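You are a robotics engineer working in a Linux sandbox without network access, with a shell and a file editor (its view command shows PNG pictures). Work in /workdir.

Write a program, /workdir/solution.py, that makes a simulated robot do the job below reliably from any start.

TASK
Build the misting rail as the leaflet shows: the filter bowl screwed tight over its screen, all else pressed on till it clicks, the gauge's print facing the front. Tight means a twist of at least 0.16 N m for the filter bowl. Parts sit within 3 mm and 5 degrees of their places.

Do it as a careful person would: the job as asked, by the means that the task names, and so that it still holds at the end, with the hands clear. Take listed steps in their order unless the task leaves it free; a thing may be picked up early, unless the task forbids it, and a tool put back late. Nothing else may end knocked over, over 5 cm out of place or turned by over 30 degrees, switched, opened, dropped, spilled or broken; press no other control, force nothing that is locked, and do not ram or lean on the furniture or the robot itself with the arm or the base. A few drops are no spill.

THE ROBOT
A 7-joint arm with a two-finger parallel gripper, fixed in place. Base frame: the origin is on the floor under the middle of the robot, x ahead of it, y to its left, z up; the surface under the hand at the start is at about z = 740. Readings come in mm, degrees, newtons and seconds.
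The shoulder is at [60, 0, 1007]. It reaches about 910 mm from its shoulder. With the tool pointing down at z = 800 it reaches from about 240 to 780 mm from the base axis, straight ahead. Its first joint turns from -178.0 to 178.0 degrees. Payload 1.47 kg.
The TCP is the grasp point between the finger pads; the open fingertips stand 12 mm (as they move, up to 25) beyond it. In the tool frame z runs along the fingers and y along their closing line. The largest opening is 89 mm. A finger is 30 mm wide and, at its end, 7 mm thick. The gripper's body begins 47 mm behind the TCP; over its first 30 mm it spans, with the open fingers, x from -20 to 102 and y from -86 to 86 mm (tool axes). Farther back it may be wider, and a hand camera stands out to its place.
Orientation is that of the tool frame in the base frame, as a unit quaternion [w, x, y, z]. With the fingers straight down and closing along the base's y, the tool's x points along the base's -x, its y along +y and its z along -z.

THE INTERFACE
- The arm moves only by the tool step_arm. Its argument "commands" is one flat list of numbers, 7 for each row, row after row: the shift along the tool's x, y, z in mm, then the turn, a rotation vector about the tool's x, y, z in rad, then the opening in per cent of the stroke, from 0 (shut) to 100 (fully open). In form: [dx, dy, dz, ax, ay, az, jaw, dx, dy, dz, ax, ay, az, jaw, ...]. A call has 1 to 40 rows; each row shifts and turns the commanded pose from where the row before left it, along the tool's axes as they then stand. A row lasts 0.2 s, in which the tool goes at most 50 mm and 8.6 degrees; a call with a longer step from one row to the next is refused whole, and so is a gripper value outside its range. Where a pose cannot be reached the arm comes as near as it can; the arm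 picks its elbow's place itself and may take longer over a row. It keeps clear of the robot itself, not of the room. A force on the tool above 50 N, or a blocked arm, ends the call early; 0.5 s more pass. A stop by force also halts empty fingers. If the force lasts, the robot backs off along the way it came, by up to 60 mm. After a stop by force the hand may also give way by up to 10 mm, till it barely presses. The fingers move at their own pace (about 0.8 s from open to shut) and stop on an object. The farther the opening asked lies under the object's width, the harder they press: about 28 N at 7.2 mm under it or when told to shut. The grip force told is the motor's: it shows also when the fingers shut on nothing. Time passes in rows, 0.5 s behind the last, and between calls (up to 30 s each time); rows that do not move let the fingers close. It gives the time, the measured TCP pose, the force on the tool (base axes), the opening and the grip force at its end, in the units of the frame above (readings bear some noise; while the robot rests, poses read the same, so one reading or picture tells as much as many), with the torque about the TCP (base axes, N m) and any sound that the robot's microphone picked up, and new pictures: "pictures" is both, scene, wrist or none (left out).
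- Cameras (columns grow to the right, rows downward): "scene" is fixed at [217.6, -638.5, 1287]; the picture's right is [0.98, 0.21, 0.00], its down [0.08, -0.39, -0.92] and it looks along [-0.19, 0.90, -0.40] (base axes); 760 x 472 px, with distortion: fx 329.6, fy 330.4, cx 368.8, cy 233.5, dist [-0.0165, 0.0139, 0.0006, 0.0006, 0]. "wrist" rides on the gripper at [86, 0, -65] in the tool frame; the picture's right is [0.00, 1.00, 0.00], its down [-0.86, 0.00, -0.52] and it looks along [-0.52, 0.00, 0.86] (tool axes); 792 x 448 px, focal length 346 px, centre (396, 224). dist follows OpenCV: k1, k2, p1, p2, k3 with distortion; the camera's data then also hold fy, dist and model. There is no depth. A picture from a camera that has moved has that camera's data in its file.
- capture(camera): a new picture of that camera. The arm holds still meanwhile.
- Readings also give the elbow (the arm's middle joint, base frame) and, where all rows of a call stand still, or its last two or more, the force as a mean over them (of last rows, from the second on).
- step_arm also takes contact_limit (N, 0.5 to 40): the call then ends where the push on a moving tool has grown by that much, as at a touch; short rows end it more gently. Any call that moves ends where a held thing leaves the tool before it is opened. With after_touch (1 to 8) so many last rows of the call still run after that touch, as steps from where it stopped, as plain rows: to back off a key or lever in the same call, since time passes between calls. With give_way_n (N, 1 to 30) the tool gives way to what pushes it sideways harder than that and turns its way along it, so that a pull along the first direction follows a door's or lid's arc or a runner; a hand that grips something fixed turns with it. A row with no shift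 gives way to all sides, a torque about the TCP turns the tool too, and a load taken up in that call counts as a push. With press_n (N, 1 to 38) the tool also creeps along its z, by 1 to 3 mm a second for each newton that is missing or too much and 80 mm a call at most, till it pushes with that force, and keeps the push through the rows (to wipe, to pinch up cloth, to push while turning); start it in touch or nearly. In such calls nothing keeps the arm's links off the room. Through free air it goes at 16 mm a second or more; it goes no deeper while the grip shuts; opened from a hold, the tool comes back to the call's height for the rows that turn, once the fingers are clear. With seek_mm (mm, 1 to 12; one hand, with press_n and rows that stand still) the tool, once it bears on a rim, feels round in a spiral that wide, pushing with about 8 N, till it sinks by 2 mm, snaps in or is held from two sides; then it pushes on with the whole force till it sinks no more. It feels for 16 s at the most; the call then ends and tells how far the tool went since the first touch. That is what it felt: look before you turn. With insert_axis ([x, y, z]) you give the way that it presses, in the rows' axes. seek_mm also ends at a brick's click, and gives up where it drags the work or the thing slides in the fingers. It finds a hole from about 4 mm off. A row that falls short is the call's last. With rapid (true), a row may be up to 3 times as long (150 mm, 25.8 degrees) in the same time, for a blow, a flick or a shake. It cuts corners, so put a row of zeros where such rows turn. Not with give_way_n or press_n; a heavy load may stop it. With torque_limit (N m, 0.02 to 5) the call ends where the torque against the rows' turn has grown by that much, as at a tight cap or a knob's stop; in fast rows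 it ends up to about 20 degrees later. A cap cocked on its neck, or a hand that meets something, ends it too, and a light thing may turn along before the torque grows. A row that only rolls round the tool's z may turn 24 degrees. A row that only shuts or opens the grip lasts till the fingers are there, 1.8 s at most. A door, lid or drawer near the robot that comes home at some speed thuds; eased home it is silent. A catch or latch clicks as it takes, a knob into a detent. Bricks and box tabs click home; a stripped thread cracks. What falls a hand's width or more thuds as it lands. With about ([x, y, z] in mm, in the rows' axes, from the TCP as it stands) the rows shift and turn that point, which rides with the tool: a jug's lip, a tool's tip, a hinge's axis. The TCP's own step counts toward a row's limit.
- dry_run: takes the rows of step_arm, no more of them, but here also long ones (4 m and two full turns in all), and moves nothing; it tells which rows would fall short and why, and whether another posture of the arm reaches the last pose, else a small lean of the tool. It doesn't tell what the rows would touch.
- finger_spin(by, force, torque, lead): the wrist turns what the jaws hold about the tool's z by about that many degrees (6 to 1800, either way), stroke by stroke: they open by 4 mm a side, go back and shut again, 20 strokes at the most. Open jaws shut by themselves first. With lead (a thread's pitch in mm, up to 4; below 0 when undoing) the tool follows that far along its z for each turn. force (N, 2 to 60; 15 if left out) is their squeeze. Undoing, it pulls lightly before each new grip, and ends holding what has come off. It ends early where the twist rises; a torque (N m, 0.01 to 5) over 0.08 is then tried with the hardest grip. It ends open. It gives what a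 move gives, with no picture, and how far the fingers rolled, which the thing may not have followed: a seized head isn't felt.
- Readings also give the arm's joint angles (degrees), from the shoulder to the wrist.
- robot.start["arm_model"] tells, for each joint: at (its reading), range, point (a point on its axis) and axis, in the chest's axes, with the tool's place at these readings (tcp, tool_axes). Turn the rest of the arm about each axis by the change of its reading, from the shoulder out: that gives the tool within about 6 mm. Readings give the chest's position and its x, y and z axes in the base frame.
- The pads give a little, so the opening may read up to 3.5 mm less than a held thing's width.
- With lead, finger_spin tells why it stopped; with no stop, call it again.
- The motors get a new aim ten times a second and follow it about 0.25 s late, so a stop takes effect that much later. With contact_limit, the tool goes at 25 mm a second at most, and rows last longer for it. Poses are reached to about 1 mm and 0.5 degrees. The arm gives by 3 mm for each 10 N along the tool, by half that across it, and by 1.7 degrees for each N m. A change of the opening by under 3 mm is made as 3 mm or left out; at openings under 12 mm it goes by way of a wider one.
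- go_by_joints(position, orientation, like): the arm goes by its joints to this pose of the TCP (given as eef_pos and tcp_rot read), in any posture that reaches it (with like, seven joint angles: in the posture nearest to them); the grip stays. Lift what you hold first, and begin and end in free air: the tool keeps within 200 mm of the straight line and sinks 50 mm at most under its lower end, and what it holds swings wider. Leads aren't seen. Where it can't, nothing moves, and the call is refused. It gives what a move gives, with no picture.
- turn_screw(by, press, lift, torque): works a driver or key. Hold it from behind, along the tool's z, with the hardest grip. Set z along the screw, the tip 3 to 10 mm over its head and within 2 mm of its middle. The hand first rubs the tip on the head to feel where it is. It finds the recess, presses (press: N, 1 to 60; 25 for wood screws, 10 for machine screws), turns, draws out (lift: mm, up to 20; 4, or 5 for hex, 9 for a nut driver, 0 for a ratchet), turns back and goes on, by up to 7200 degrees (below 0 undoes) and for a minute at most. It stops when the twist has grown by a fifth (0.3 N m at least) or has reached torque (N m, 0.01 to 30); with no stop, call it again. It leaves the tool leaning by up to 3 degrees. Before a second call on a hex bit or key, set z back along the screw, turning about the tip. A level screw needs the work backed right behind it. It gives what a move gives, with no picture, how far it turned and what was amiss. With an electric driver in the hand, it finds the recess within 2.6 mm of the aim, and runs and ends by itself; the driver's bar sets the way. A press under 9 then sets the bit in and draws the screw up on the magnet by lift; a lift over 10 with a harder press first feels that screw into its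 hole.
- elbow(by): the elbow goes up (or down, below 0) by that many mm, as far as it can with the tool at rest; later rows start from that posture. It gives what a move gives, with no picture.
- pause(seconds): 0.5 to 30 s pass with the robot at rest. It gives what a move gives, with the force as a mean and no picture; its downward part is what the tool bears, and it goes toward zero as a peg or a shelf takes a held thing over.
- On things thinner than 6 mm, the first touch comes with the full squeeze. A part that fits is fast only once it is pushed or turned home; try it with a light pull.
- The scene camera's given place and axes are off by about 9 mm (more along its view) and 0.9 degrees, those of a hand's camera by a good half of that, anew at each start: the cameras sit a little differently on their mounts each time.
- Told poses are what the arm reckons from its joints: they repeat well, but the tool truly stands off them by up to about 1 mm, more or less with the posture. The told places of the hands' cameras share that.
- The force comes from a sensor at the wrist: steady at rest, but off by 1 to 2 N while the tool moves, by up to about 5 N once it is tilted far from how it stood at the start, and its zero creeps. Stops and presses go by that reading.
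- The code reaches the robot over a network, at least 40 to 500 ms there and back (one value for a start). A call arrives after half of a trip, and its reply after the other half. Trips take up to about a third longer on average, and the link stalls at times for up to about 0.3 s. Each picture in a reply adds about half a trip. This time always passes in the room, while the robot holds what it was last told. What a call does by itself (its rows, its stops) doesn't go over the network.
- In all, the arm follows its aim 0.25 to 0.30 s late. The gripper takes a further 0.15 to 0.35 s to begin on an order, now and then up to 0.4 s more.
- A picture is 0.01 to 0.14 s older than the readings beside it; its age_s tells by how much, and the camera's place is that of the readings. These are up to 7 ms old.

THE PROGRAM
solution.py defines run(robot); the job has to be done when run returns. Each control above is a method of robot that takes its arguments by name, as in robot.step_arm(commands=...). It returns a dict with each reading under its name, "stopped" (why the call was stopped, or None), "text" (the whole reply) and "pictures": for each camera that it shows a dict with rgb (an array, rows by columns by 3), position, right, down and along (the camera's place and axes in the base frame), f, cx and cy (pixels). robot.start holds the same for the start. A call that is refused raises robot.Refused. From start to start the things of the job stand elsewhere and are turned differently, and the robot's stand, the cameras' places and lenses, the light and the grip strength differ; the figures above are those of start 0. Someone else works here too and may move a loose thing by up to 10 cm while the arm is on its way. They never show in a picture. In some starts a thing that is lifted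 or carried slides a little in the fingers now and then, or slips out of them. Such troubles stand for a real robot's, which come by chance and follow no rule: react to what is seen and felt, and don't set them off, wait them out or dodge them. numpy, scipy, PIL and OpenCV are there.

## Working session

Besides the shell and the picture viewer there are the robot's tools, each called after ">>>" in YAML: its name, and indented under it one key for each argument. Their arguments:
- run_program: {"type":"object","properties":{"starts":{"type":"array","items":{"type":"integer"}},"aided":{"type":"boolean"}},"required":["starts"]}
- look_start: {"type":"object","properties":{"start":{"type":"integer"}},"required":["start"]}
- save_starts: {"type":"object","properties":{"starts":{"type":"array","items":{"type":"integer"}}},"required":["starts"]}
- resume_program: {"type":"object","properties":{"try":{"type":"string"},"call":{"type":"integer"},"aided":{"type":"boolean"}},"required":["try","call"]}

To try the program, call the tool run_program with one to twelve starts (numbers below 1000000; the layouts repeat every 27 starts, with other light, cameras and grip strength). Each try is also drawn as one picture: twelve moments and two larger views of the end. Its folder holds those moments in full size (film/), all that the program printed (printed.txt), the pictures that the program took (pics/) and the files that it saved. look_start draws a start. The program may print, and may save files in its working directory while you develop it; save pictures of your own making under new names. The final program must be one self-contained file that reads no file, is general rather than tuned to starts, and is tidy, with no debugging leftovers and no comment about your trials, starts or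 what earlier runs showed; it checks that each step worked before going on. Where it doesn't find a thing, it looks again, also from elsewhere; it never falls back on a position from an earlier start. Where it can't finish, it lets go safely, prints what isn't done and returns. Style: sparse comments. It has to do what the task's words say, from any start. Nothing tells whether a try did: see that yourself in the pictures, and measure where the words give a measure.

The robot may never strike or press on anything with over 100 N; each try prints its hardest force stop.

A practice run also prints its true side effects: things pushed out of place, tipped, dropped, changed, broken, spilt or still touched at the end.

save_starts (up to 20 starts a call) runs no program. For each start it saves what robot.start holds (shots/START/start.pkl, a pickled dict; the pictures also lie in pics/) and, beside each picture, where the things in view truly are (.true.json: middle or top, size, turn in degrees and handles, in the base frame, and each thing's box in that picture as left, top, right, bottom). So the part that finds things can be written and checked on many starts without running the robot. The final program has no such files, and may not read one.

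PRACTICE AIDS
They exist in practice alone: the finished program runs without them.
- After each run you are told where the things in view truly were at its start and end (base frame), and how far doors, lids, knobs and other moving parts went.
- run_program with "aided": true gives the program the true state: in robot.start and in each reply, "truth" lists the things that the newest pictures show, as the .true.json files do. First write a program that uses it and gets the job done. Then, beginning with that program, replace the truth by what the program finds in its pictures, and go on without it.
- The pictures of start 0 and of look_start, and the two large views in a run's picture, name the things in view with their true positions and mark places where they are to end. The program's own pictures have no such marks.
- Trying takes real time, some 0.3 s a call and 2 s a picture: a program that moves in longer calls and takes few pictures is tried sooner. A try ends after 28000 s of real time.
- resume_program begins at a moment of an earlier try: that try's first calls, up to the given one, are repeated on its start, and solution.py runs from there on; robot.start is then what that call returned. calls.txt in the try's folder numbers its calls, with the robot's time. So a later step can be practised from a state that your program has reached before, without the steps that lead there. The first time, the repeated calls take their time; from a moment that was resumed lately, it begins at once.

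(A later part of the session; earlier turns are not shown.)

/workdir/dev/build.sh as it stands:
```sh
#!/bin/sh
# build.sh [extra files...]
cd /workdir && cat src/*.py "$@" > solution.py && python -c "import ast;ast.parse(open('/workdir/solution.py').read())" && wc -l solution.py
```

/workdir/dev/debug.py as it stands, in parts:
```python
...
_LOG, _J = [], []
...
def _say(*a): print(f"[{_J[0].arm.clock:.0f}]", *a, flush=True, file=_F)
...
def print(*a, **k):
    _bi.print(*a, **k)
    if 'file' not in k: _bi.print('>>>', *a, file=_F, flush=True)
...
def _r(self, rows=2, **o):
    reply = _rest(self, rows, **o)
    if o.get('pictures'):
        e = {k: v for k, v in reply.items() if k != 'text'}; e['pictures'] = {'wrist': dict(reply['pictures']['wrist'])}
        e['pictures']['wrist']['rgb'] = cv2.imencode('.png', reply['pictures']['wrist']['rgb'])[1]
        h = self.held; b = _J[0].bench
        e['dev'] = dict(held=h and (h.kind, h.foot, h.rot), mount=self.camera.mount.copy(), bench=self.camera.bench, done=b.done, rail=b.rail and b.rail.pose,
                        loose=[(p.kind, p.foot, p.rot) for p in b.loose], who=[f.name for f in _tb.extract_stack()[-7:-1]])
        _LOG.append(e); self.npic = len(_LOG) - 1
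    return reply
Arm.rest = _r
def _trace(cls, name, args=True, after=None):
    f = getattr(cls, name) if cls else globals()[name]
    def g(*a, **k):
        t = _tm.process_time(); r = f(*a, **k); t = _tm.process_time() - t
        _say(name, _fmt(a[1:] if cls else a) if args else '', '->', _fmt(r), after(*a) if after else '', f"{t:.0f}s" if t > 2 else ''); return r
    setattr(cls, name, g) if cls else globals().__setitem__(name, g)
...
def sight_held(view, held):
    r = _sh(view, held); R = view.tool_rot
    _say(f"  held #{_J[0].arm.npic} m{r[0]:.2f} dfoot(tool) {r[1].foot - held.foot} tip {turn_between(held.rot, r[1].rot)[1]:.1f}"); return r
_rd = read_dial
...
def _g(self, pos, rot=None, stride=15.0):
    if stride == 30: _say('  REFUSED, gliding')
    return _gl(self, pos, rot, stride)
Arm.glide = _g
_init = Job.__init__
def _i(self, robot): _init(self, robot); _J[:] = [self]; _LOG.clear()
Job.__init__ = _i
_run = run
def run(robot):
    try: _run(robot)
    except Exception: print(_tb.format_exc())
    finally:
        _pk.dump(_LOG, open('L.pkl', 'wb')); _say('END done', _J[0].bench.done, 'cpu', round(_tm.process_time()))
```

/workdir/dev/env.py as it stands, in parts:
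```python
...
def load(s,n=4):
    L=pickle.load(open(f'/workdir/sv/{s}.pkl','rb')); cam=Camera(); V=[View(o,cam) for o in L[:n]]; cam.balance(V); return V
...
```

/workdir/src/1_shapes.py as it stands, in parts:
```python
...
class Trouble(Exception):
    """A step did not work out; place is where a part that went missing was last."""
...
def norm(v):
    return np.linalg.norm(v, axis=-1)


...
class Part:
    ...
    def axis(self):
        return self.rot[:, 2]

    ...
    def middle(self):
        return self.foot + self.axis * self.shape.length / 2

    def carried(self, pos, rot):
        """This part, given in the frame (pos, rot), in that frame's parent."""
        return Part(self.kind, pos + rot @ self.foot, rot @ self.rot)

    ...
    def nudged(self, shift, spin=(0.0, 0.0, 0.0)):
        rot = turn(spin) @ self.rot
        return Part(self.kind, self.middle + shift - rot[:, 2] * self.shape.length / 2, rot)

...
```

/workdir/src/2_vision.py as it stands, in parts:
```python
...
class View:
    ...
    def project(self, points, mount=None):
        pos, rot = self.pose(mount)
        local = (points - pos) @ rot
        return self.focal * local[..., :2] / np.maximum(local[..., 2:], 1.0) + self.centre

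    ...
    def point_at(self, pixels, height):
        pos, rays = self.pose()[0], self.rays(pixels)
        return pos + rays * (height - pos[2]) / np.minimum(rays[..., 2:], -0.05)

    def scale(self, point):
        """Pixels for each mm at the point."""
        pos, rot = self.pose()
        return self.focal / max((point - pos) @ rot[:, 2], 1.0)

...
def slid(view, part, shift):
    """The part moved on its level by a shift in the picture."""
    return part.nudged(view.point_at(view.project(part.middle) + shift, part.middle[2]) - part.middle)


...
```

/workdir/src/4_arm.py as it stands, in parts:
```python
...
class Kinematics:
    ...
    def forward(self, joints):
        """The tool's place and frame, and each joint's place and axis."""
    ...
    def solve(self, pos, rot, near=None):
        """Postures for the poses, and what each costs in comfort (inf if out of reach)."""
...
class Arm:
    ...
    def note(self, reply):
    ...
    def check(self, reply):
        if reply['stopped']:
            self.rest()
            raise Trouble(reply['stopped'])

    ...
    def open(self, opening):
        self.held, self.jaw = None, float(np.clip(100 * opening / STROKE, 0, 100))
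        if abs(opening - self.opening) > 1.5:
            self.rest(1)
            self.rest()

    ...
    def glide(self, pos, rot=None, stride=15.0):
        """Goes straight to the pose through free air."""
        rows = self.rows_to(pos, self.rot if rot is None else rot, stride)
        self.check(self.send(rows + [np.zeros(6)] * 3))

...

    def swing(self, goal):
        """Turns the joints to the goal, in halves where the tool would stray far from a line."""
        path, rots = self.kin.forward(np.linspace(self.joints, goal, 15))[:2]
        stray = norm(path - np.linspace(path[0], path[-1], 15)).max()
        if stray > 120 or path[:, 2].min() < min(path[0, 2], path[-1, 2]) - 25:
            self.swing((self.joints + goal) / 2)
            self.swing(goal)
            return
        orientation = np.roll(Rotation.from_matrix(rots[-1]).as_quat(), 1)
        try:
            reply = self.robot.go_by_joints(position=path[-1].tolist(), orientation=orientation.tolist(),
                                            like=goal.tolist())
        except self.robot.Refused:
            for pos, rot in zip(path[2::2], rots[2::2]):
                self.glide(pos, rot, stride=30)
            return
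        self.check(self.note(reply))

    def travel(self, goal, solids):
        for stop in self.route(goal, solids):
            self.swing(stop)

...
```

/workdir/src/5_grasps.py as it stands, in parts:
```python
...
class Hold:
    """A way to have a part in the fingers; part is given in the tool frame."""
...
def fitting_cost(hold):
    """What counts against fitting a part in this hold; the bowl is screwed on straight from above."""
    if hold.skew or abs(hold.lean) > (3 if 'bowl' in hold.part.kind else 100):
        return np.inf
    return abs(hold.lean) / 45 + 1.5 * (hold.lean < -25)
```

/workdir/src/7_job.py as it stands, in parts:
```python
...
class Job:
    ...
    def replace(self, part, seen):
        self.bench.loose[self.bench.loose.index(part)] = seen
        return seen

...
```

```bash
cd /workdir && ls runs | tail -8; grep -h -i -m5 "refus" runs/021_start21/calls.txt | cut -c1-400; head -c 1500 runs/021_start21/calls.txt; ls shots | head -3; ls shots/0/pics; python - <<'E'
import json,glob
f=sorted(glob.glob('/workdir/shots/0/pics/*wrist*.true.json'))
print(f)
d=json.load(open(f[0]))
print(json.dumps(d)[:2500])
E
```

```text
017_start46
018_start3
019_start21
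019_start3
020_start3
021_start21
021_start3
021_start35
1 3.2 s go_by_joints
2 4.3 s step_arm
3 6.1 s go_by_joints
4 7.2 s step_arm
5 9.7 s go_by_joints
6 11.6 s step_arm
7 14.1 s go_by_joints
8 16.0 s step_arm
9 17.6 s go_by_joints
10 18.8 s step_arm
11 20.5 s go_by_joints
12 21.6 s step_arm
13 23.0 s go_by_joints
14 24.2 s step_arm
15 26.3 s go_by_joints
16 28.3 s step_arm
17 29.6 s go_by_joints
18 30.8 s step_arm
19 32.3 s go_by_joints
20 33.4 s step_arm
21 35.6 s go_by_joints
22 37.5 s step_arm
23 39.0 s go_by_joints
24 40.1 s step_arm
25 41.5 s go_by_joints
26 42.6 s step_arm
27 47.7 s go_by_joints
28 48.9 s step_arm
29 52.1 s go_by_joints
30 53.4 s step_arm
31 59.0 s go_by_joints
32 60.1 s step_arm
33 74.3 s go_by_joints
34 75.4 s step_arm
35 78.9 s go_by_joints
36 80.1 s go_by_joints
37 81.2 s step_arm
38 84.6 s go_by_joints
39 85.7 s step_arm
40 89.0 s step_arm
41 90.1 s step_arm
42 91.4 s go_by_joints
43 92.9 s step_arm
44 94.4 s step_arm
45 95.9 s step_arm
46 98.3 s step_arm
47 99.4 s step_arm
48 101.5 s step_arm
49 102.7 s step_arm
50 106.0 s step_arm
51 107.3 s step_arm
52 108.7 s step_arm
53 110.0 s step_arm
54 111.3 s step_arm
55 112.7 s step_arm
56 114.0 s step_arm
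57 115.3 s step_arm
58 116.7 s step_arm
59 118.0 s step_arm
60 119.4 s step_arm
61 121.5 s step_arm
62 122.9 s step_arm
63 124.2 s step_arm
64 125.5 s step_arm
65 126.9 s step_arm
66 128.2 s step_arm
67 129.6 s step_arm
68 131.5 s step_arm
69 132.9 s step_arm
70 134.2 s step_arm
71 135.6 s step_arm
72 136.9 s step_arm
73 138.2 s step_arm
74 139.6 s step_a0
1
10
000_scene.json
000_scene.png
000_scene.true.json
000_wrist.json
000_wrist.png
000_wrist.true.json
['/workdir/shots/0/pics/000_wrist.true.json']
{"time_s": 0.0, "things": [{"name": "mist manifold", "centre": [560.0, 332.0, 768.0], "size": [356.0, 80.0, 57.0], "yaw": -37.0, "tilt": 0, "foot_top_z": [740.0, 797.0], "box": [248, 272, 385, 412]}, {"name": "filter screen", "centre": [288.0, 344.0, 757.0], "size": [19.0, 19.0, 34.0], "yaw": -18.0, "tilt": 0, "foot_top_z": [740.0, 774.0], "box": [281, 194, 303, 219]}, {"name": "filter bowl", "centre": [469.0, 578.0, 759.0], "size": [38.0, 38.0, 54.0], "yaw": 60.0, "tilt": 90, "foot_top_z": [740.0, 778.0], "box": [439, 292, 480, 327]}, {"name": "valve wheel", "centre": [285.0, 566.0, 753.0], "size": [33.0, 33.0, 26.0], "yaw": -153.0, "tilt": 0, "foot_top_z": [740.0, 766.0], "box": [452, 191, 479, 217]}, {"name": "pressure gauge", "centre": [387.0, 263.0, 755.0], "size": [40.0, 40.0, 30.0], "yaw": 53.0, "tilt": 0, "foot_top_z": [740.0, 770.0], "box": [228, 255, 261, 284]}, {"name": "long riser", "centre": [489.0, 235.0, 808.0], "size": [17.0, 17.0, 107.0], "yaw": -74.0, "tilt": 0, "foot_top_z": [755.0, 862.0], "box": [237, 314, 249, 331]}, {"name": "blue nozzle", "centre": [619.0, 71.0, 750.0], "size": [20.0, 20.0, 27.0], "yaw": 152.0, "tilt": 90, "foot_top_z": [740.0, 760.0], "box": [161, 362, 170, 376]}, {"name": "short riser", "centre": [525.0, 108.0, 788.0], "size": [17.0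, 17.0, 67.0], "yaw": -74.0, "tilt": 0, "foot_top_z": [755.0, 822.0], "box": [143, 330, 176, 370]}, {"name": "orange nozzle", "centre": [659.0, 23.0, 750.0], "size": [20.0, 20.0, 27.0], "yaw": 17.0, "tilt": 90, "foot_top_z": [740.0, 760.0], "box": [140, 373, 158, 389]}, {"name": "short riser", "centre": [513.0, 151.0, 788.0], "size": [17.0, 17.0, 67.0], "yaw": -74.0, "tilt": 0, "foot_top_z": [755.0, 822.0], "box": [170, 325, 198, 365]}, {"name": "orange nozzle", "centre": [837.0, 147.0, 750.0], "size": [20.0, 20.0, 27.0], "yaw": 123.0, "tilt": 90, "foot_top_z": [740.0, 760.0], "box": [231, 429, 245, 442]}, {"name": "long riser", "centre": [501.0, 193.0, 808.0], "size": [17.0, 17.0, 107.0], "yaw": -74.0, "tilt": 0, "foot_top_z": [755.0, 862.0]}, {"name": "blue nozzle", "centre": [557.0, -14.0, 750.0], "size": [20.0, 20.0, 27.0], "yaw": -85.0, "tilt": 90, "foot_top_z": [740.0, 760.0], "box": [98, 338, 119, 351]}, {"name": "blue seedling pot", "centre": [154.0, 522.0, 787.0], "size": [50.0, 50.0, 94.0], "yaw": 54.0, "tilt": 0, "foot_top_z": [740.0, 834.0], "box": [414, 75, 464, 129]}, {"name": "pink seedling pot", "centre": [214.0, 603.0, 787.0], "size": [50.0, 50.0, 94.0], "yaw": 36.0, "t
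```

```bash
cd /workdir && head -120 runs/021_start35/log.txt | cut -c1-220; grep -c . runs/021_start21/log.txt
```

```text
[67] adopt  -> None [] 10s
[93] survey () -> None rail [268.8 537.2 176.4] mount [-2.6 -0.3 -2.3  0.4 -0.4 -0.4] lf 2 spots 1079 missing [] 18s
[93] plan (filter screen@[-45.2 528.4 740. ] filter screen@[403.6 528.6 784. ] ()) -> (hold(0,w19,c0.5) . . None)  
[102] sight  -> (0.50 filter screen@[-45.1 527.3 740. ]) #19 
[114]   shut 18.8
[121]   held #20 m0.49 dfoot(tool) [-4.9  0.7  4.4] tip -1.8
[121] sight_support  -> ([-0.1  0.2  0. ] .)  
[130]   feel True left [ 0.3  0.6 12. ] F [ 0.1 -0.2  0.1]
[131]   bear 5: moved [0.3 0.5 0. ] F [-0.6 -1.1  4.3] 2s
[131]   press from depth allowance 10.4
[133]   bear 9: moved [0.3 0.1 0. ] F [-1.7 -1.4  8.2] 1s
[134]   LANDED filter screen lean 2 err x -1.3 y -0.7 z 8.5
[134]   bear 0.5: moved [0. 0. 0.] F [-0.1  0.1  0.5] 0s
>>> Setback: the filter screen did not go home.
[153] locate_rail () -> None [269.  537.3 176.5] 
[153] plan (filter screen@[403.5 528.8 784. ] filter screen@[403.8 529.  784. ] ()) -> (hold(0,w19,c0.5) . . None)  
[158] sight  -> (0.32 filter screen@[381.9 539.1 784. ]) #23 
[158] plan (filter screen@[381.9 539.1 784. ] filter screen@[403.8 529.  784. ] ()) -> (hold(0,w19,c0.5) . . None)  
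[161] sight  -> (0.28 filter screen@[385.3 538.6 784. ]) #24 
[173]   shut 0.0
>>> Setback: the filter screen is not where it was seen.
[194] adopt  -> None ['filter screen'] 
[244] adopt  -> None [] 4s
[244] plan (filter screen@[-303.5  371.3  749.6]/[-0.17, 0.99, 0.0] filter screen@[403.8 529.  784. ] ()) -> (hold(60,w19,c1.8) . . None)  5s
[260]   REFUSED, gliding
[263]   REFUSED, gliding
[265]   REFUSED, gliding
[267]   REFUSED, gliding
[270]   REFUSED, gliding
[272]   REFUSED, gliding
[274]   REFUSED, gliding
[276]   REFUSED, gliding
[278]   REFUSED, gliding
[280]   REFUSED, gliding
[281]   REFUSED, gliding
[283]   REFUSED, gliding
[285]   REFUSED, gliding
[286]   REFUSED, gliding
[289] sight  -> (0.26 filter screen@[-297.4  356.7  749.6]/[-0.37, 0.93, 0.0]) #41 
>>> Setback: the filter screen is not where it was seen.
[295]   REFUSED, gliding
[298]   REFUSED, gliding
[299]   REFUSED, gliding
[301]   REFUSED, gliding
[303]   REFUSED, gliding
[304]   REFUSED, gliding
[306]   REFUSED, gliding
[309]   REFUSED, gliding
[312]   REFUSED, gliding
[314]   REFUSED, gliding
[316]   REFUSED, gliding
[318]   REFUSED, gliding
[320]   REFUSED, gliding
[322]   REFUSED, gliding
[325]   REFUSED, gliding
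[328]   REFUSED, gliding
[330]   REFUSED, gliding
[332]   REFUSED, gliding
[334]   REFUSED, gliding
[336]   REFUSED, gliding
[338]   REFUSED, gliding
[340]   REFUSED, gliding
[343]   REFUSED, gliding
[345]   REFUSED, gliding
[347]   REFUSED, gliding
[349]   REFUSED, gliding
[351]   REFUSED, gliding
[353]   REFUSED, gliding
[357] adopt  -> None ['filter screen'] 3s
[417] adopt  -> None ['filter screen'] 4s
[437]   REFUSED, gliding
[439]   REFUSED, gliding
[441]   REFUSED, gliding
[443]   REFUSED, gliding
[445]   REFUSED, gliding
[447]   REFUSED, gliding
[449]   REFUSED, gliding
[480] adopt  -> None [] 5s
[480] plan (filter screen@[-403.4  409.5  740. ] filter screen@[403.8 529.  784. ] ()) -> (hold(0,w19,c0.5) . . None)  
[496]   REFUSED, gliding
[499]   REFUSED, gliding
[501]   REFUSED, gliding
[503]   REFUSED, gliding
[505]   REFUSED, gliding
[507]   REFUSED, gliding
[509]   REFUSED, gliding
[511]   REFUSED, gliding
[513]   REFUSED, gliding
[515]   REFUSED, gliding
[516]   REFUSED, gliding
[518]   REFUSED, gliding
[520]   REFUSED, gliding
[522]   REFUSED, gliding
[527] sight  -> (0.26 filter screen@[-397.1  395.6  740. ]) #73 
>>> Setback: the filter screen is not where it was seen.
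[534]   feel False left [ 1.1  0.5 -3.1] F [-0.2 -0.3 -0.6]
[535]   REFUSED, gliding
[537]   REFUSED, gliding
[538]   REFUSED, gliding
[540]   REFUSED, gliding
[542]   REFUSED, gliding
[543]   REFUSED, gliding
[545]   REFUSED, gliding
[548]   REFUSED, gliding
[550]   REFUSED, gliding
[552]   REFUSED, gliding
[554]   REFUSED, gliding
[556]   REFUSED, gliding
[558]   REFUSED, gliding
[560]   REFUSED, gliding
[562]   REFUSED, gliding
[564]   REFUSED, gliding
[565]   REFUSED, gliding
[567]   REFUSED, gliding
[569]   REFUSED, gliding
[570]   REFUSED, gliding
[572]   REFUSED, gliding
[574]   REFUSED, gliding
[576]   REFUSED, gliding
[577]   REFUSED, gliding
281
```

```bash
cd /workdir && python - <<'E'
import re
p='src/4_arm.py'; s=open(p).read()
a=s.index("    def swing(self, goal):"); b=s.index("    def travel(self, goal, solids):")
s=s[:a]+'''    def stages(self, start, goal, halvings=3):
        """The postures on the way to the goal, in halves where the tool would stray far from a line."""
        joints = np.linspace(start, goal, 15)
        path = self.kin.forward(joints)[0]
        stray = norm(path - np.linspace(path[0], path[-1], 15)).max()
        if halvings and (stray > 120 or path[:, 2].min() < min(path[0, 2], path[-1, 2]) - 25):
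            return self.stages(start, joints[7], halvings - 1) + self.stages(joints[7], goal, halvings - 1)
        return [joints]

    def swing(self, goal):
        for joints in self.stages(self.joints, goal):
            path, rots = self.kin.forward(joints)[:2]
            orientation = np.roll(Rotation.from_matrix(rots[-1]).as_quat(), 1)
            try:
                self.check(self.note(self.robot.go_by_joints(
                    position=path[-1].tolist(), orientation=orientation.tolist(), like=joints[-1].tolist())))
            except self.robot.Refused:
                for pos, rot in zip(path[2::2], rots[2::2]):
                    self.glide(pos, rot, stride=30)
            if norm(self.pos - path[-1]) > 20:
                raise Trouble('the arm fell short')

'''+s[b:]
open(p,'w').write(s)

p='src/2_vision.py'; s=open(p).read()
s=s.replace('''    return part.nudged(view.point_at(view.project(part.middle) + shift, part.middle[2]) - part.middle)
''','''    slope = view.project(part.middle + np.eye(3)[:2]) - view.project(part.middle)
    damping = (0.12 * view.scale(part.middle)) ** 2 * np.eye(2)
    return part.nudged([*np.linalg.solve(slope @ slope.T + damping, slope @ shift), 0.0])
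''')
open(p,'w').write(s)

p='src/5_grasps.py'; s=open(p).read()
s=s.replace("return abs(hold.lean) / 45 + 1.5 * (hold.lean < -25)","return abs(hold.lean) / 45 + 3 * (hold.lean < -25) + 6 * (hold.lean < -50)")
open(p,'w').write(s)

p='dev/debug.py'; s=open(p).read()
s=s.replace('''_init = Job.__init__
def _i(self, robot): _init(self, robot); _J[:] = [self]; _LOG.clear()
''','''_init = Job.__init__
class _R:
    def __init__(s, robot): s._r = robot; s.n = 0
    def __getattr__(s, name):
        f = getattr(s._r, name)
        if name in ('start', 'Refused'): return f
        def g(**k):
            s.n += 1
            if s.n > 1500: raise KeyboardInterrupt
            try: return f(**k)
            except s._r.Refused as e:
                _say('  refusal', name, str(e)[:300], _J[0].arm.joints, np.array(k.get('like', 0))); raise
        return g
def _i(self, robot): _init(self, _R(robot)); _J[:] = [self]; _LOG.clear()
''')
s=s.replace("except Exception: print(_tb.format_exc())","except BaseException: print(_tb.format_exc())")
s=s.replace('''    if stride == 30: _say('  REFUSED, gliding')
''','')
s=s.replace('''        _LOG.append(e); self.npic = len(_LOG) - 1
''','''        _LOG.append(e); self.npic = len(_LOG) - 1
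        if h and reply.get('truth'):
            w = h.carried(self.pos, self.rot); T = reply['truth']; T = T['things'] if isinstance(T, dict) else T
            T = [t for t in T if t['name'] == h.kind]
            if T:
                t = min(T, key=lambda t: norm(np.array(t['centre']) - w.middle)); d = np.array(t['centre']) - w.middle
                _say(f"  TRUTH #{self.npic} {h.kind} d(tool) {d @ self.rot} dz {d[2]:.1f} tilt {t['tilt']} (thought {np.degrees(np.arccos(np.clip(w.axis[2], -1, 1))):.0f}) lean {Hold(h, 0).lean:.0f}")
''')
s=s.replace("dfoot(tool) {r[1].foot - held.foot}","dmid(tool) {r[1].middle - held.middle}")
open(p,'w').write(s)
E
grep -n "point_at" src/*.py; dev/build.sh dev/debug.py; cat dev/tab.txt | head -40
```

```text
src/2_vision.py:72:    def point_at(self, pixels, height):
1974 solution.py
== 0 eef [172.2, 472.9, 1087.1] J [76.2, 1.6, 0.5, 95.4, 0.0, 83.0, -103.3] scene [ 217.6 -638.5 1287. ] (472, 760, 3) (448, 792, 3) 346.0 [0.1, 0.1, 1007.0]
   blue nozzle          [619.  71. 750.] r=563 loc [ 204. -173.] yaw 152.0 tilt 90 [20.0, 20.0, 27.0]
   blue nozzle          [557. -14. 750.] r=497 loc [ 206. -278.] yaw -85.0 tilt 90 [20.0, 20.0, 27.0]
   blue seedling pot    [154. 522. 787.] r=530 loc [-439.  -93.] yaw 54.0 tilt 0 [50.0, 50.0, 94.0]
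   filter bowl          [469. 578. 759.] r=708 loc [-221.  142.] yaw 60.0 tilt 90 [38.0, 38.0, 54.0]
   filter screen        [288. 344. 757.] r=412 loc [-224. -154.] yaw -18.0 tilt 0 [19.0, 19.0, 34.0]
   long riser           [489. 235. 808.] r=489 loc [   2. -120.] yaw -74.0 tilt 0 [17.0, 17.0, 107.0]
   long riser           [501. 193. 808.] r=481 loc [  37. -147.] yaw -74.0 tilt 0 [17.0, 17.0, 107.0]
   mist manifold        [560. 332. 768.] r=600 loc [0. 0.] yaw -37.0 tilt 0 [356.0, 80.0, 57.0]
   orange nozzle        [659.  23. 750.] r=599 loc [ 265. -187.] yaw 17.0 tilt 90 [20.0, 20.0, 27.0]
   orange nozzle        [837. 147. 750.] r=790 loc [333.  19.] yaw 123.0 tilt 90 [20.0, 20.0, 27.0]
   pink seedling pot    [214. 603. 787.] r=622 loc [-439.    8.] yaw 36.0 tilt 0 [50.0, 50.0, 94.0]
   pressure gauge       [387. 263. 755.] r=419 loc [ -97. -159.] yaw 53.0 tilt 0 [40.0, 40.0, 30.0]
   short riser          [525. 108. 788.] r=477 loc [ 107. -200.] yaw -74.0 tilt 0 [17.0, 17.0, 67.0]
   short riser          [513. 151. 788.] r=477 loc [  71. -173.] yaw -74.0 tilt 0 [17.0, 17.0, 67.0]
   sight cap            [ 55. 564. 765.] r=564 loc [-543. -119.] yaw -45.0 tilt 0 [30.0, 30.0, 50.0]
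   valve wheel          [285. 566. 753.] r=609 loc [-360.   21.] yaw -153.0 tilt 0 [33.0, 33.0, 26.0]
== 1 eef [363.3, -8.7, 1090.6] J [75.4, -58.7, -41.5, 123.7, -35.7, 104.0, -139.2] scene [  45.6 -638.5 1288.7] (472, 760, 3) (448, 792, 3) 346.0 [-0.1, -0.1, 1007.1]
   blue nozzle          [409. -14. 750.] r=349 loc [385. -87.] yaw -22.0 tilt 90 [20.0, 20.0, 27.0]
   blue nozzle          [394. 210. 750.] r=394 loc [ 178. -174.] yaw 177.0 tilt 90 [20.0, 20.0, 27.0]
   filter bowl          [689. 584. 767.] r=858 loc [-271.  -17.] yaw -68.0 tilt 0 [38.0, 38.0, 54.0]
   filter screen        [493. 547. 757.] r=697 loc [-172. -190.] yaw -119.0 tilt 0 [19.0, 19.0, 34.0]
   long riser           [478. 307. 808.] r=518 loc [  59. -127.] yaw -94.0 tilt 0 [17.0, 17.0, 107.0]
   long riser           [475. 263. 808.] r=491 loc [ 102. -115.] yaw -94.0 tilt 0 [17.0, 17.0, 107.0]
   mist manifold        [617. 322. 768.] r=643 loc [0. 0.] yaw -109.0 tilt 0 [356.0, 80.0, 57.0]
   orange nozzle        [471.  67. 750.] r=416 loc [289. -55.] yaw -71.0 tilt 90 [20.0, 20.0, 27.0]
   orange nozzle        [632. 102. 750.] r=581 loc [203.  86.] yaw 35.0 tilt 90 [20.0, 20.0, 27.0]
   peg strip            [473. 241. 753.] r=478 loc [ 123. -110.] yaw -94.0 tilt 0 [180.0, 50.0, 26.0]
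   pressure gauge       [420. 382. 755.] r=524 loc [   7. -206.] yaw -50.0 tilt 0 [40.0, 40.0, 30.0]
   short riser          [469. 175. 788.] r=444 loc [187. -92.] yaw -94.0 tilt 0 [17.0, 17.0, 67.0]
   short riser          [472. 219. 788.] r=466 loc [ 145. -104.] yaw -94.0 tilt 0 [17.0, 17.0, 67.0]
   valve wheel          [461. 608. 753.] r=728 loc [-220. -241.] yaw 117.0 tilt 0 [33.0, 33.0, 26.0]
== 2 eef [255.1, 358.0, 1029.4] J [62.0, -13.7, -0.6, 121.1, 0.0, 72.6, -118.6] scene [ 222.5  644.6 1280.7] (472, 760, 3) (448, 792, 3) 346.0 [-0.1, 0.1, 1007.1]
   blue nozzle          [525. 478. 750.] r=666 loc [-218.   58.] yaw -87.0 tilt 90 [20.0, 20.0, 27.0]
   blue nozzle          [521. 295. 750.] r=547 loc [-185.  238.] yaw -18.0 tilt 90 [20.0, 20.0, 27.0]
   filter bowl          [ 68. 569. 759.] r=569 loc [ 219. -104.] yaw 10.0 tilt 90 [38.0, 38.0, 54.0]
   filter screen        [-11. 559. 757.] r=563 loc [ 299. -106.] yaw -84.0 tilt 0 [19.0, 19.0, 34.0]
   long riser           [321. 385. 808.] r=465 loc [ -2. 118.] yaw -25.0 tilt 0 [17.0, 17.0, 107.0]
   long riser           [361. 366. 808.] r=473 loc [-38. 143.] yaw -25.0 tilt 0 [17.0, 17.0, 107.0]
   mist manifold        [301. 501. 768.] r=555 loc [0. 0.] yaw -171.0 tilt 0 [356.0, 80.0, 57.0]
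```

>>> run_program:
  starts: [35,21]
  aided: true

```text
start 35: the program ran to its end; ended at 2260 s after 1177 calls; force stops 0; side effects: none; picture: runs/022_start35/film.png
truly, at the start (base frame, mm): mist manifold middle [271.0, 536.0, 768.0], turned 177.0 degrees; filter screen middle [-46.0, 526.0, 757.0], turned -94.0 degrees; filter bowl middle [-9.0, 656.0, 759.0], turned 101.0 degrees; valve wheel middle [87.0, 637.0, 753.0], turned 78.0 degrees; pressure gauge middle [-12.0, 388.0, 755.0], turned 14.0 degrees; long riser middle [179.0, 371.0, 808.0], turned -4.0 degrees; blue nozzle middle [482.0, 433.0, 750.0], turned -97.0 degrees; short riser middle [311.0, 362.0, 788.0], turned -4.0 degrees; orange nozzle middle [524.0, 617.0, 750.0], turned -156.0 degrees; short riser middle [267.0, 365.0, 788.0], turned -4.0 degrees; orange nozzle middle [469.0, 374.0, 750.0], turned 78.0 degrees; long riser middle [223.0, 368.0, 808.0], turned -4.0 degrees; blue nozzle middle [544.0, 478.0, 750.0], turned -108.0 degrees; peg strip middle [245.0, 366.0, 753.0], turned -4.0 degrees; blue seedling pot middle [-210.0, 428.0, 787.0], turned 99.0 degrees; pink seedling pot middle [-225.0, 528.0, 787.0], turned 81.0 degrees
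truly, at the end (base frame, mm): mist manifold middle [271.0, 536.0, 768.0], turned 176.0 degrees; filter screen middle [403.0, 527.0, 801.0], turned -134.0 degrees; filter bowl middle [403.0, 527.0, 804.0], turned -127.0 degrees; valve wheel middle [348.0, 531.0, 789.0], turned 95.0 degrees; pressure gauge middle [293.0, 534.0, 791.0], turned 177.0 degrees; long riser middle [118.0, 546.0, 830.0], turned 13.0 degrees; blue nozzle middle [482.0, 433.0, 750.0], turned -97.0 degrees; short riser middle [202.0, 540.0, 810.0], turned 12.0 degrees; orange nozzle middle [180.0, 544.0, 786.0], turned -168.0 degrees; short riser middle [160.0, 543.0, 810.0], turned -17.0 degrees; orange nozzle middle [202.0, 541.0, 845.0], turned -165.0 degrees; long riser middle [243.0, 538.0, 830.0], turned 15.0 degrees; blue nozzle middle [544.0, 478.0, 750.0], turned -108.0 degrees
Setback: the orange nozzle did not go home.
Setback: the orange nozzle does not go onto its place.
Setback: the orange nozzle cannot be brought to its place.
Setback: the orange nozzle cannot be brought to its place.
Setback: the orange nozzle cannot be brought to its place.
Setback: the orange nozzle is not where it was seen.
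Setback: the orange nozzle was not found.
Setback: the orange nozzle was not found.
Setback: the orange nozzle was not found.
Setback: the orange nozzle was not found.
Setback: the orange nozzle was not found.
Setback: the orange nozzle was not found.
Setback: the orange nozzle was not found.
Not fitted: orange nozzle, blue nozzle, blue nozzle

start 21: the program ran to its end; ended at 1108 s after 592 calls; force stops 0; side effects: none; picture: runs/022_start21/film.png
truly, at the start (base frame, mm): mist manifold middle [622.0, 329.0, 768.0], turned -90.0 degrees; filter screen middle [654.0, 550.0, 757.0], turned -155.0 degrees; filter bowl middle [718.0, 559.0, 759.0], turned -9.0 degrees; valve wheel middle [478.0, 489.0, 753.0], turned 112.0 degrees; pressure gauge middle [493.0, 562.0, 755.0], turned -139.0 degrees; long riser middle [526.0, 415.0, 808.0], turned -99.0 degrees; blue nozzle middle [701.0, 214.0, 750.0], turned 149.0 degrees; short riser middle [506.0, 285.0, 788.0], turned -99.0 degrees; orange nozzle middle [412.0, 151.0, 750.0], turned -101.0 degrees; short riser middle [512.0, 328.0, 788.0], turned -99.0 degrees; orange nozzle middle [443.0, 49.0, 750.0], turned -135.0 degrees; long riser middle [519.0, 372.0, 808.0], turned -99.0 degrees; blue nozzle middle [449.0, 316.0, 750.0], turned -106.0 degrees; peg strip middle [516.0, 350.0, 753.0], turned -99.0 degrees
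truly, at the end (base frame, mm): mist manifold middle [605.0, 305.0, 768.0], turned -90.0 degrees; filter screen middle [604.0, 436.0, 801.0], turned -87.0 degrees; filter bowl middle [455.0, 432.0, 759.0], turned -45.0 degrees; valve wheel middle [478.0, 489.0, 753.0], turned 112.0 degrees; pressure gauge middle [493.0, 562.0, 755.0], turned -139.0 degrees; long riser middle [444.0, 215.0, 793.0], turned -109.0 degrees; blue nozzle middle [701.0, 214.0, 750.0], turned 149.0 degrees; short riser middle [506.0, 285.0, 788.0], turned -99.0 degrees; orange nozzle middle [412.0, 151.0, 750.0], turned -101.0 degrees; short riser middle [512.0, 328.0, 788.0], turned -99.0 degrees; orange nozzle middle [443.0, 49.0, 750.0], turned -135.0 degrees; long riser middle [492.0, 131.0, 793.0], turned -119.0 degrees; blue nozzle middle [449.0, 316.0, 750.0], turned -106.0 degrees
Setback: the filter screen is not where it was seen.
Setback: the filter screen did not go home.
Setback: the filter bowl is not where it was seen.
Setback: the filter bowl is not where it was seen.
Setback: the filter bowl was not found.
Setback: the filter bowl was not found.
Setback: the filter bowl is not where it was seen.
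Setback: the filter bowl was not found.
Setback: the filter bowl was not found.
Not fitted: filter bowl, valve wheel, pressure gauge, short riser, short riser, long riser, long riser, orange nozzle, orange nozzle, blue nozzle, blue nozzle
```

```bash
cd /workdir; grep -v "feel\|bear" runs/022_start35/log.txt | cut -c1-250 | head -150
```

```text
[65] adopt  -> None [] 8s
[88] survey () -> None rail [268.7 537.  176.3] mount [-2.4  0.1 -2.3  0.5 -0.4 -0.4] lf 2 spots 1065 missing [] 14s
[88] plan (filter screen@[-45.6 529.2 740. ] filter screen@[403.5 528.4 784. ] ()) -> (hold(0,w19,c0.5) . . None)  
[95] sight  -> (0.52 filter screen@[-45.1 527.7 740. ]) #19 
[107]   shut 18.3
[116]   TRUTH #20 filter screen d(tool) [ 1.3 -0.1  0.1] dz -0.1 tilt 0 (thought 0) lean 0
[116]   held #20 m0.49 dmid(tool) [ 1.1  0.5 -0.8] tip 0.4
[116] sight_support  -> ([0.2 0.4 0. ] .)  
[124]   press from depth allowance 2.8
[129]   LANDED filter screen lean -0 err x -0.6 y -1.0 z 0.4
[134] plan (filter bowl@[ -2.4 630.9 759.3]/[-0.21, 0.98, 0.0] filter bowl@[403.5 528.4 777. ] ()) -> (hold(105,w38,c0.5) . . filter bowl@[ 39.  588.  759.3]/[-1.0, 0.0, 0.0])  
[144] sight  -> (0.54 filter bowl@[ -3.  630.1 759.3]/[-0.19, 0.98, 0.0]) #21 
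[156]   shut 38.0
[163]   TRUTH #22 filter bowl d(tool) [0.4 0.1 0.3] dz -0.1 tilt 90 (thought 90) lean 105
[163]   held #22 m0.57 dmid(tool) [-1.7  0.8 -0. ] tip -0.0
[177] set_down  -> None filter bowl@[ 39.1 588.1 759.3]/[-1.0, 0.0, 0.0] 
[177] plan (filter bowl@[ 39.1 588.1 759.3]/[-1.0, 0.0, 0.0] filter bowl@[403.5 528.4 777. ] ()) -> (hold(60,w38,c0.4) . . filter bowl@[ 12. 588. 740.])  
[177]   refusal go_by_joints it found no way there; nothing moved [ 85.5  32.9   5.2  97.7  14.3  50.6 -99. ] [111.5  35.9  -8.1  88.4 -26.5  66.5 -62.5]
[192]   refusal go_by_joints it found no way there; nothing moved [109.4  35.9  -5.5  88.  -28.   67.3 -61.9] [111.3  39.3  -8.2  89.6 -27.   62.3 -60.4]
[205] sight  -> (0.61 filter bowl@[ 37.1 585.3 759.3]/[-1.0, 0.0, 0.0]) #23 
[217]   shut 37.1
[228]   TRUTH #24 filter bowl d(tool) [1.5 0.2 0.9] dz 0.8 tilt 1 (thought 1) lean 60
[228]   held #24 m0.58 dmid(tool) [ 0.1  0.5 -0.3] tip -0.0
[243] set_down  -> None filter bowl@[ 12.2 588.6 740. ] 
[243] plan (filter bowl@[ 12.2 588.6 740. ] filter bowl@[403.5 528.4 777. ] ()) -> (hold(0,w38,c0.4) . . None)  
[252] sight  -> (0.46 filter bowl@[ 12.  590.7 740. ]) #25 
[264]   shut 37.1
[272]   TRUTH #26 filter bowl d(tool) [-0.9 -0.5 -0.9] dz 0.9 tilt 0 (thought 0) lean 0
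[272]   held #26 m0.56 dmid(tool) [-0.8 -0.7 -0.7] tip 0.1
[272] sight_support  -> ([ 0.  -0.3  0. ] .)  
[327]   spin {'force': 15, 'by': 700, 'torque': 0.22, 'lead': 2.0} z 821.4 -> 819.0 clock: 327.1 | eef_pos: [403.9, 527.9, 819.0] | tcp_rot: [-0.002, -0.47, 0.882, 0.001] | ft_force: [-0.2, -0.2, -0.2] | mean force: [-0.62, -0.75, -0.78] | moment: [0
[375]    ! None the twist at the wrist rose to the torque asked for
[375]   spin {'force': 15, 'by': 700, 'torque': 0.22, 'lead': 2.0} z 819.0 -> 817.8 clock: 374.9 | eef_pos: [403.3, 527.3, 817.8] | tcp_rot: [0.0, 0.941, 0.337, -0.003] | ft_force: [-0.1, -0.4, -0.1] | mean force: [-0.24, -0.25, -0.12] | moment: [0.0
[380] screw_tight  -> True 818.0 
[380] plan (valve wheel@[ 88.1 639.5 740. ] valve wheel@[348.5 531.9 776. ] ()) -> (hold(0,w32,c1.3) . . None)  
[389] sight  -> (0.61 valve wheel@[ 86.7 638.2 740. ]) #27 
[402]   shut 32.8
[409]   TRUTH #28 valve wheel d(tool) [1.  0.2 0.4] dz -0.4 tilt 0 (thought 0) lean 0
[409]   held #28 m0.56 dmid(tool) [-0.3 -1.1  0.2] tip -0.4
[409] sight_support  -> ([-0.1  0.3  0. ] .)  
[420]   press from depth allowance 4.1
[422]    ! snap None
[427]   LANDED valve wheel lean -0 err x 0.7 y 0.2 z 0.1
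[442]   dial 13.5 (was 0.0)
[442] plan (pressure gauge@[-11.7 388.2 740. ] pressure gauge@[293.6 535.4 776. ] ()) -> (hold(0,w40,c0.8) . . None)  
[449] sight  -> (0.78 pressure gauge@[-11.2 388.8 740. ]) #31 
[461]   shut 40.0
[470]   TRUTH #32 pressure gauge d(tool) [ 0.9  0.3 -0.4] dz 0.4 tilt 1 (thought 0) lean 0
[470]   held #32 m0.55 dmid(tool) [-0.2 -0.4 -0.1] tip -0.8
[470] sight_support  -> ([-0.2 -0.7  0. ] .)  
[470]   dial 176.5 (was 176.5)
[479]   press from depth allowance 4.3
[485]    ! snap None
[491]   LANDED pressure gauge lean 1 err x 0.8 y -0.3 z -0.2
[496] plan (short riser@[309.7 362.8 755. ] short riser@[201.8 541.3 776. ] ()) -> (hold(0,w16,c1.9) . . None)  
[503] sight  -> (0.59 short riser@[310.6 362.7 755. ]) #33 
[515]   shut 15.9
[522]   TRUTH #34 short riser d(tool) [-0.3  0.2 -0.2] dz 0.2 tilt 1 (thought 0) lean -0
[522]   held #34 m0.56 dmid(tool) [-0.9 -0.5  0.4] tip -0.8
[522] sight_support  -> ([-0.1 -0.4  0. ] .)  
[532]   press from depth allowance 3.3
[537]    ! snap None
[543]   LANDED short riser lean -1 err x 1.6 y 0.3 z -0.9
[548] plan (short riser@[265.6 365.8 755. ] short riser@[159.9 544.  776. ] ()) -> (hold(-15,w16,c1.9) . . None)  
[553] sight  -> (0.63 short riser@[267.3 365.6 755. ]) #35 
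[563]   shut 15.9
[572]   TRUTH #36 short riser d(tool) [-0.3 -0.1  0.1] dz -0.0 tilt 1 (thought 0) lean -15
[572]   held #36 m0.59 dmid(tool) [-0.3 -0.2 -0.3] tip -0.6
[572] sight_support  -> ([ 0.8 -0.6  0. ] .)  
[582]   press from depth allowance 4.2
[586]    ! snap None
[592]   LANDED short riser lean -16 err x 0.8 y 0.3 z 0.2
[598] plan (long riser@[221.6 369.3 755. ] long riser@[243.7 538.6 776. ] ()) -> (hold(0,w16,c1.9) . . None)  
[604] sight  -> (0.70 long riser@[223.8 368.8 755. ]) #37 
[616]   shut 15.7
[622]   TRUTH #38 long riser d(tool) [ 0.1 -0.8 -0.8] dz 0.8 tilt 0 (thought 0) lean 0
[622]   held #38 m0.73 dmid(tool) [-1.2  0.6  0.9] tip 0.8
[622] sight_support  -> ([0.1 0.1 0. ] .)  
[632]   press from depth allowance 3.1
[637]    ! snap None
[641]   LANDED long riser lean -1 err x 1.8 y 0.1 z -1.4
[647] plan (long riser@[178. 372. 755.] long riser@[118.  546.7 776. ] ()) -> (hold(0,w16,c1.9) . . None)  
[650] sight  -> (0.72 long riser@[180.  371.6 755. ]) #39 
[662]   shut 15.7
[670]   TRUTH #40 long riser d(tool) [ 0.8 -0.7 -0.5] dz 0.5 tilt 0 (thought 0) lean -0
[670]   held #40 m0.72 dmid(tool) [-1.6  0.7  1.5] tip 0.8
[670] sight_support  -> ([-0.1  0.1  0. ] .)  
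[681]   press from depth allowance 2.4
[686]    ! snap None
[692]   LANDED long riser lean -1 err x 2.7 y 0.1 z -1.9
[697] plan (orange nozzle@[465.7 361.7 750. ]/[0.2, 0.98, 0.0] orange nozzle@[201.8 541.3 831. ] ()) -> (hold(60,w20,c1.6) . . None)  
[708] sight  -> (0.60 orange nozzle@[466.3 361.5 750. ]/[0.21, 0.98, 0.0]) #41 
[720]   shut 20.0
[725]   refusal go_by_joints it found no way there; nothing moved [ 49.5  34.   -0.7  86.4 -13.3  86.4 -25.1] [ 69.7 -10.7   1.1 147.3 -17.1 -17.2  13.7]
[742]   TRUTH #42 orange nozzle d(tool) [-0.7 -0.1  1.3] dz -1.2 tilt 0 (thought 0) lean 60
[742]   held #42 m0.62 dmid(tool) [-4.2 -0.6  3.8] tip -0.1
[742] sight_support  -> ([-1.9 -3.6  0. ] .)  
[753]   press from depth allowance 11.3
[769]   LANDED orange nozzle lean 50 err x 3.7 y 0.5 z -3.3
[777]   shut 0.0
[790]   press from depth allowance 10.0
[814] press_on_top  -> False  
>>> Setback: the orange nozzle did not go home.
[828] locate_rail () -> None [269.  536.8 176.2] 
[828] plan (orange nozzle@[519.4 613.3 750. ]/[0.91, 0.41, 0.0] orange nozzle@[202.1 541.2 831. ] ()) -> (hold(120,w20,c1.6) . . orange nozzle@[ 12.  514.5 750. ]/[0.0, 1.0, 0.0])  5s
[844] sight  -> (0.50 orange nozzle@[518.2 615.6 750. ]/[0.91, 0.42, 0.0]) #45 
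[856]   shut 20.0
[864]   TRUTH #46 orange nozzle d(tool) [-7.1 -0.2 -4. ] dz -0.1 tilt 90 (thought 90) lean 120
[864]   held #46 m0.37 dmid(tool) [-1.2  0.1  1.1] tip 0.0
[880] set_down  -> None orange nozzle@[ 12.4 514.6 750. ]/[0.0, 1.0, 0.0] 
[880] plan (orange nozzle@[ 12.4 514.6 750. ]/[0.0, 1.0, 0.0] orange nozzle@[202.1 541.2 831. ] ()) -> (hold(60,w20,c1.6) . . None)  5s
[892] sight  -> (0.42 orange nozzle@[  7.1 517.2 750. ]/[-0.01, 1.0, 0.0]) #47 
[892] plan (orange nozzle@[  7.1 517.2 750. ]/[-0.01, 1.0, 0.0] orange nozzle@[202.1 541.2 831. ] ()) -> (hold(60,w20,c1.6) . . None)  5s
[899] sight  -> (0.49 orange nozzle@[  6.9 517.4 750. ]/[-0.01, 1.0, 0.0]) #48 
[911]   shut 19.7
[922]   TRUTH #49 orange nozzle d(tool) [-7.8 -0.1  5.7] dz -9.6 tilt 180 (thought 0) lean 60
[922]   held #49 m0.58 dmid(tool) [-4.1 -0.3  4.4] tip 0.1
[922] sight_support  -> ([-1.1 -1.2  0. ] .)  
>>> Setback: the orange nozzle does not go onto its place.
>>> Setback: the orange nozzle cannot be brought to its place.
>>> Setback: the orange nozzle cannot be brought to its place.
>>> Setback: the orange nozzle cannot be brought to its place.
[1098]   TRUTH #50 orange nozzle d(tool) [-4.1 -0.4  1.1] dz -3.5 tilt 160 (thought 8) lean 48
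[1100]   refusal go_by_joints it found no way there; nothing moved [ 63.4  -6.7  -2.7 143.6  -7.6   3.2   7.9] [  74.8   18.3    0.    96.9    0.    64.8 -105.2]
[1116]   TRUTH #51 orange nozzle d(tool) [-4.3  0.6  1. ] dz -1.0 tilt 120 (thought 48) lean 48
[1116] locate_rail () -> None [267.9 535.8 176.3] 
[1116] plan (orange nozzle@[199.9 537.7 831. ] orange nozzle@[201.1 540.1 831. ] ()) -> (hold(0,w20,c0.7) . . None)  
[1124] sight  -> (0.00 None) #52 
>>> Setback: the orange nozzle is not where it was seen.
[1145] adopt  -> None ['orange nozzle'] 
[1145] plan (orange nozzle@[145.9 442.4 750. ]/[0.78, 0.63, 0.0] orange nozzle@[201.1 540.1 831. ] ()) -> (hold(-90,w20,c0.8) . . orange nozzle@[ 93.5 422.5 750. ]/[-0.71, 0.71, 0.0])  
[1159] sight  -> (0.64 orange nozzle@[146.5 442.5 750. ]/[0.77, 0.64, 0.0]) #56 
[1172]   shut 19.7
[1183]   TRUTH #57 orange nozzle d(tool) [ 0.9  0.3 -0.6] dz 0.6 tilt 90 (thought 90) lean -90
[1183]   held #57 m0.52 dmid(tool) [-1.1 -0.8  0. ] tip 0.0
[1198] set_down  -> None orange nozzle@[ 92.7 422.2 750. ]/[-0.71, 0.71, 0.0] 
[1198] plan (orange nozzle@[ 92.7 422.2 750. ]/[-0.71, 0.71, 0.0] orange nozzle@[201.1 540.1 831. ] ()) -> (hold(60,w20,c1.6) . . None)  
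[1206] sight  -> (0.58 orange nozzle@[ 92.7 420.8 750. ]/[-0.71, 0.7, 0.0]) #58 
[1217]   shut 19.7
[1221]   refusal go_by_joints it found no way there; nothing moved [ 95.8   9.2   1.5 123.1 -19.   73.  -28.2] [ 65.1 -17.1   5.5 163.9 -13.  -27.4  10. ]
[1239]   TRUTH #59 orange nozzle d(tool) [-0.7 -0.5  1. ] dz -1.1 tilt 0 (thought 0) lean 60
[1239]   held #59 m0.59 dmid(tool) [-3.8 -0.4  3.1] tip -0.0
[1239] sight_support  -> ([0.  0.1 0. ] .)  
[1251]   press from depth allowance 5.9
[1258]    ! snap None
[1263]   LANDED orange nozzle lean 52 err x -1.5 y 0.3 z -3.9
[1284] adopt  -> None ['orange nozzle'] 
[1332] adopt  -> None ['orange nozzle'] 
[1352]   refusal go_by_joints it found no way there; nothing moved [ 92.7 -28.3   1.9 135.6   1.7  41.7  -1.6] [125.  -28.3  -0.  135.5   0.   41.7  -0. ]
[1398] adopt  -> None ['orange nozzle'] 3s
```

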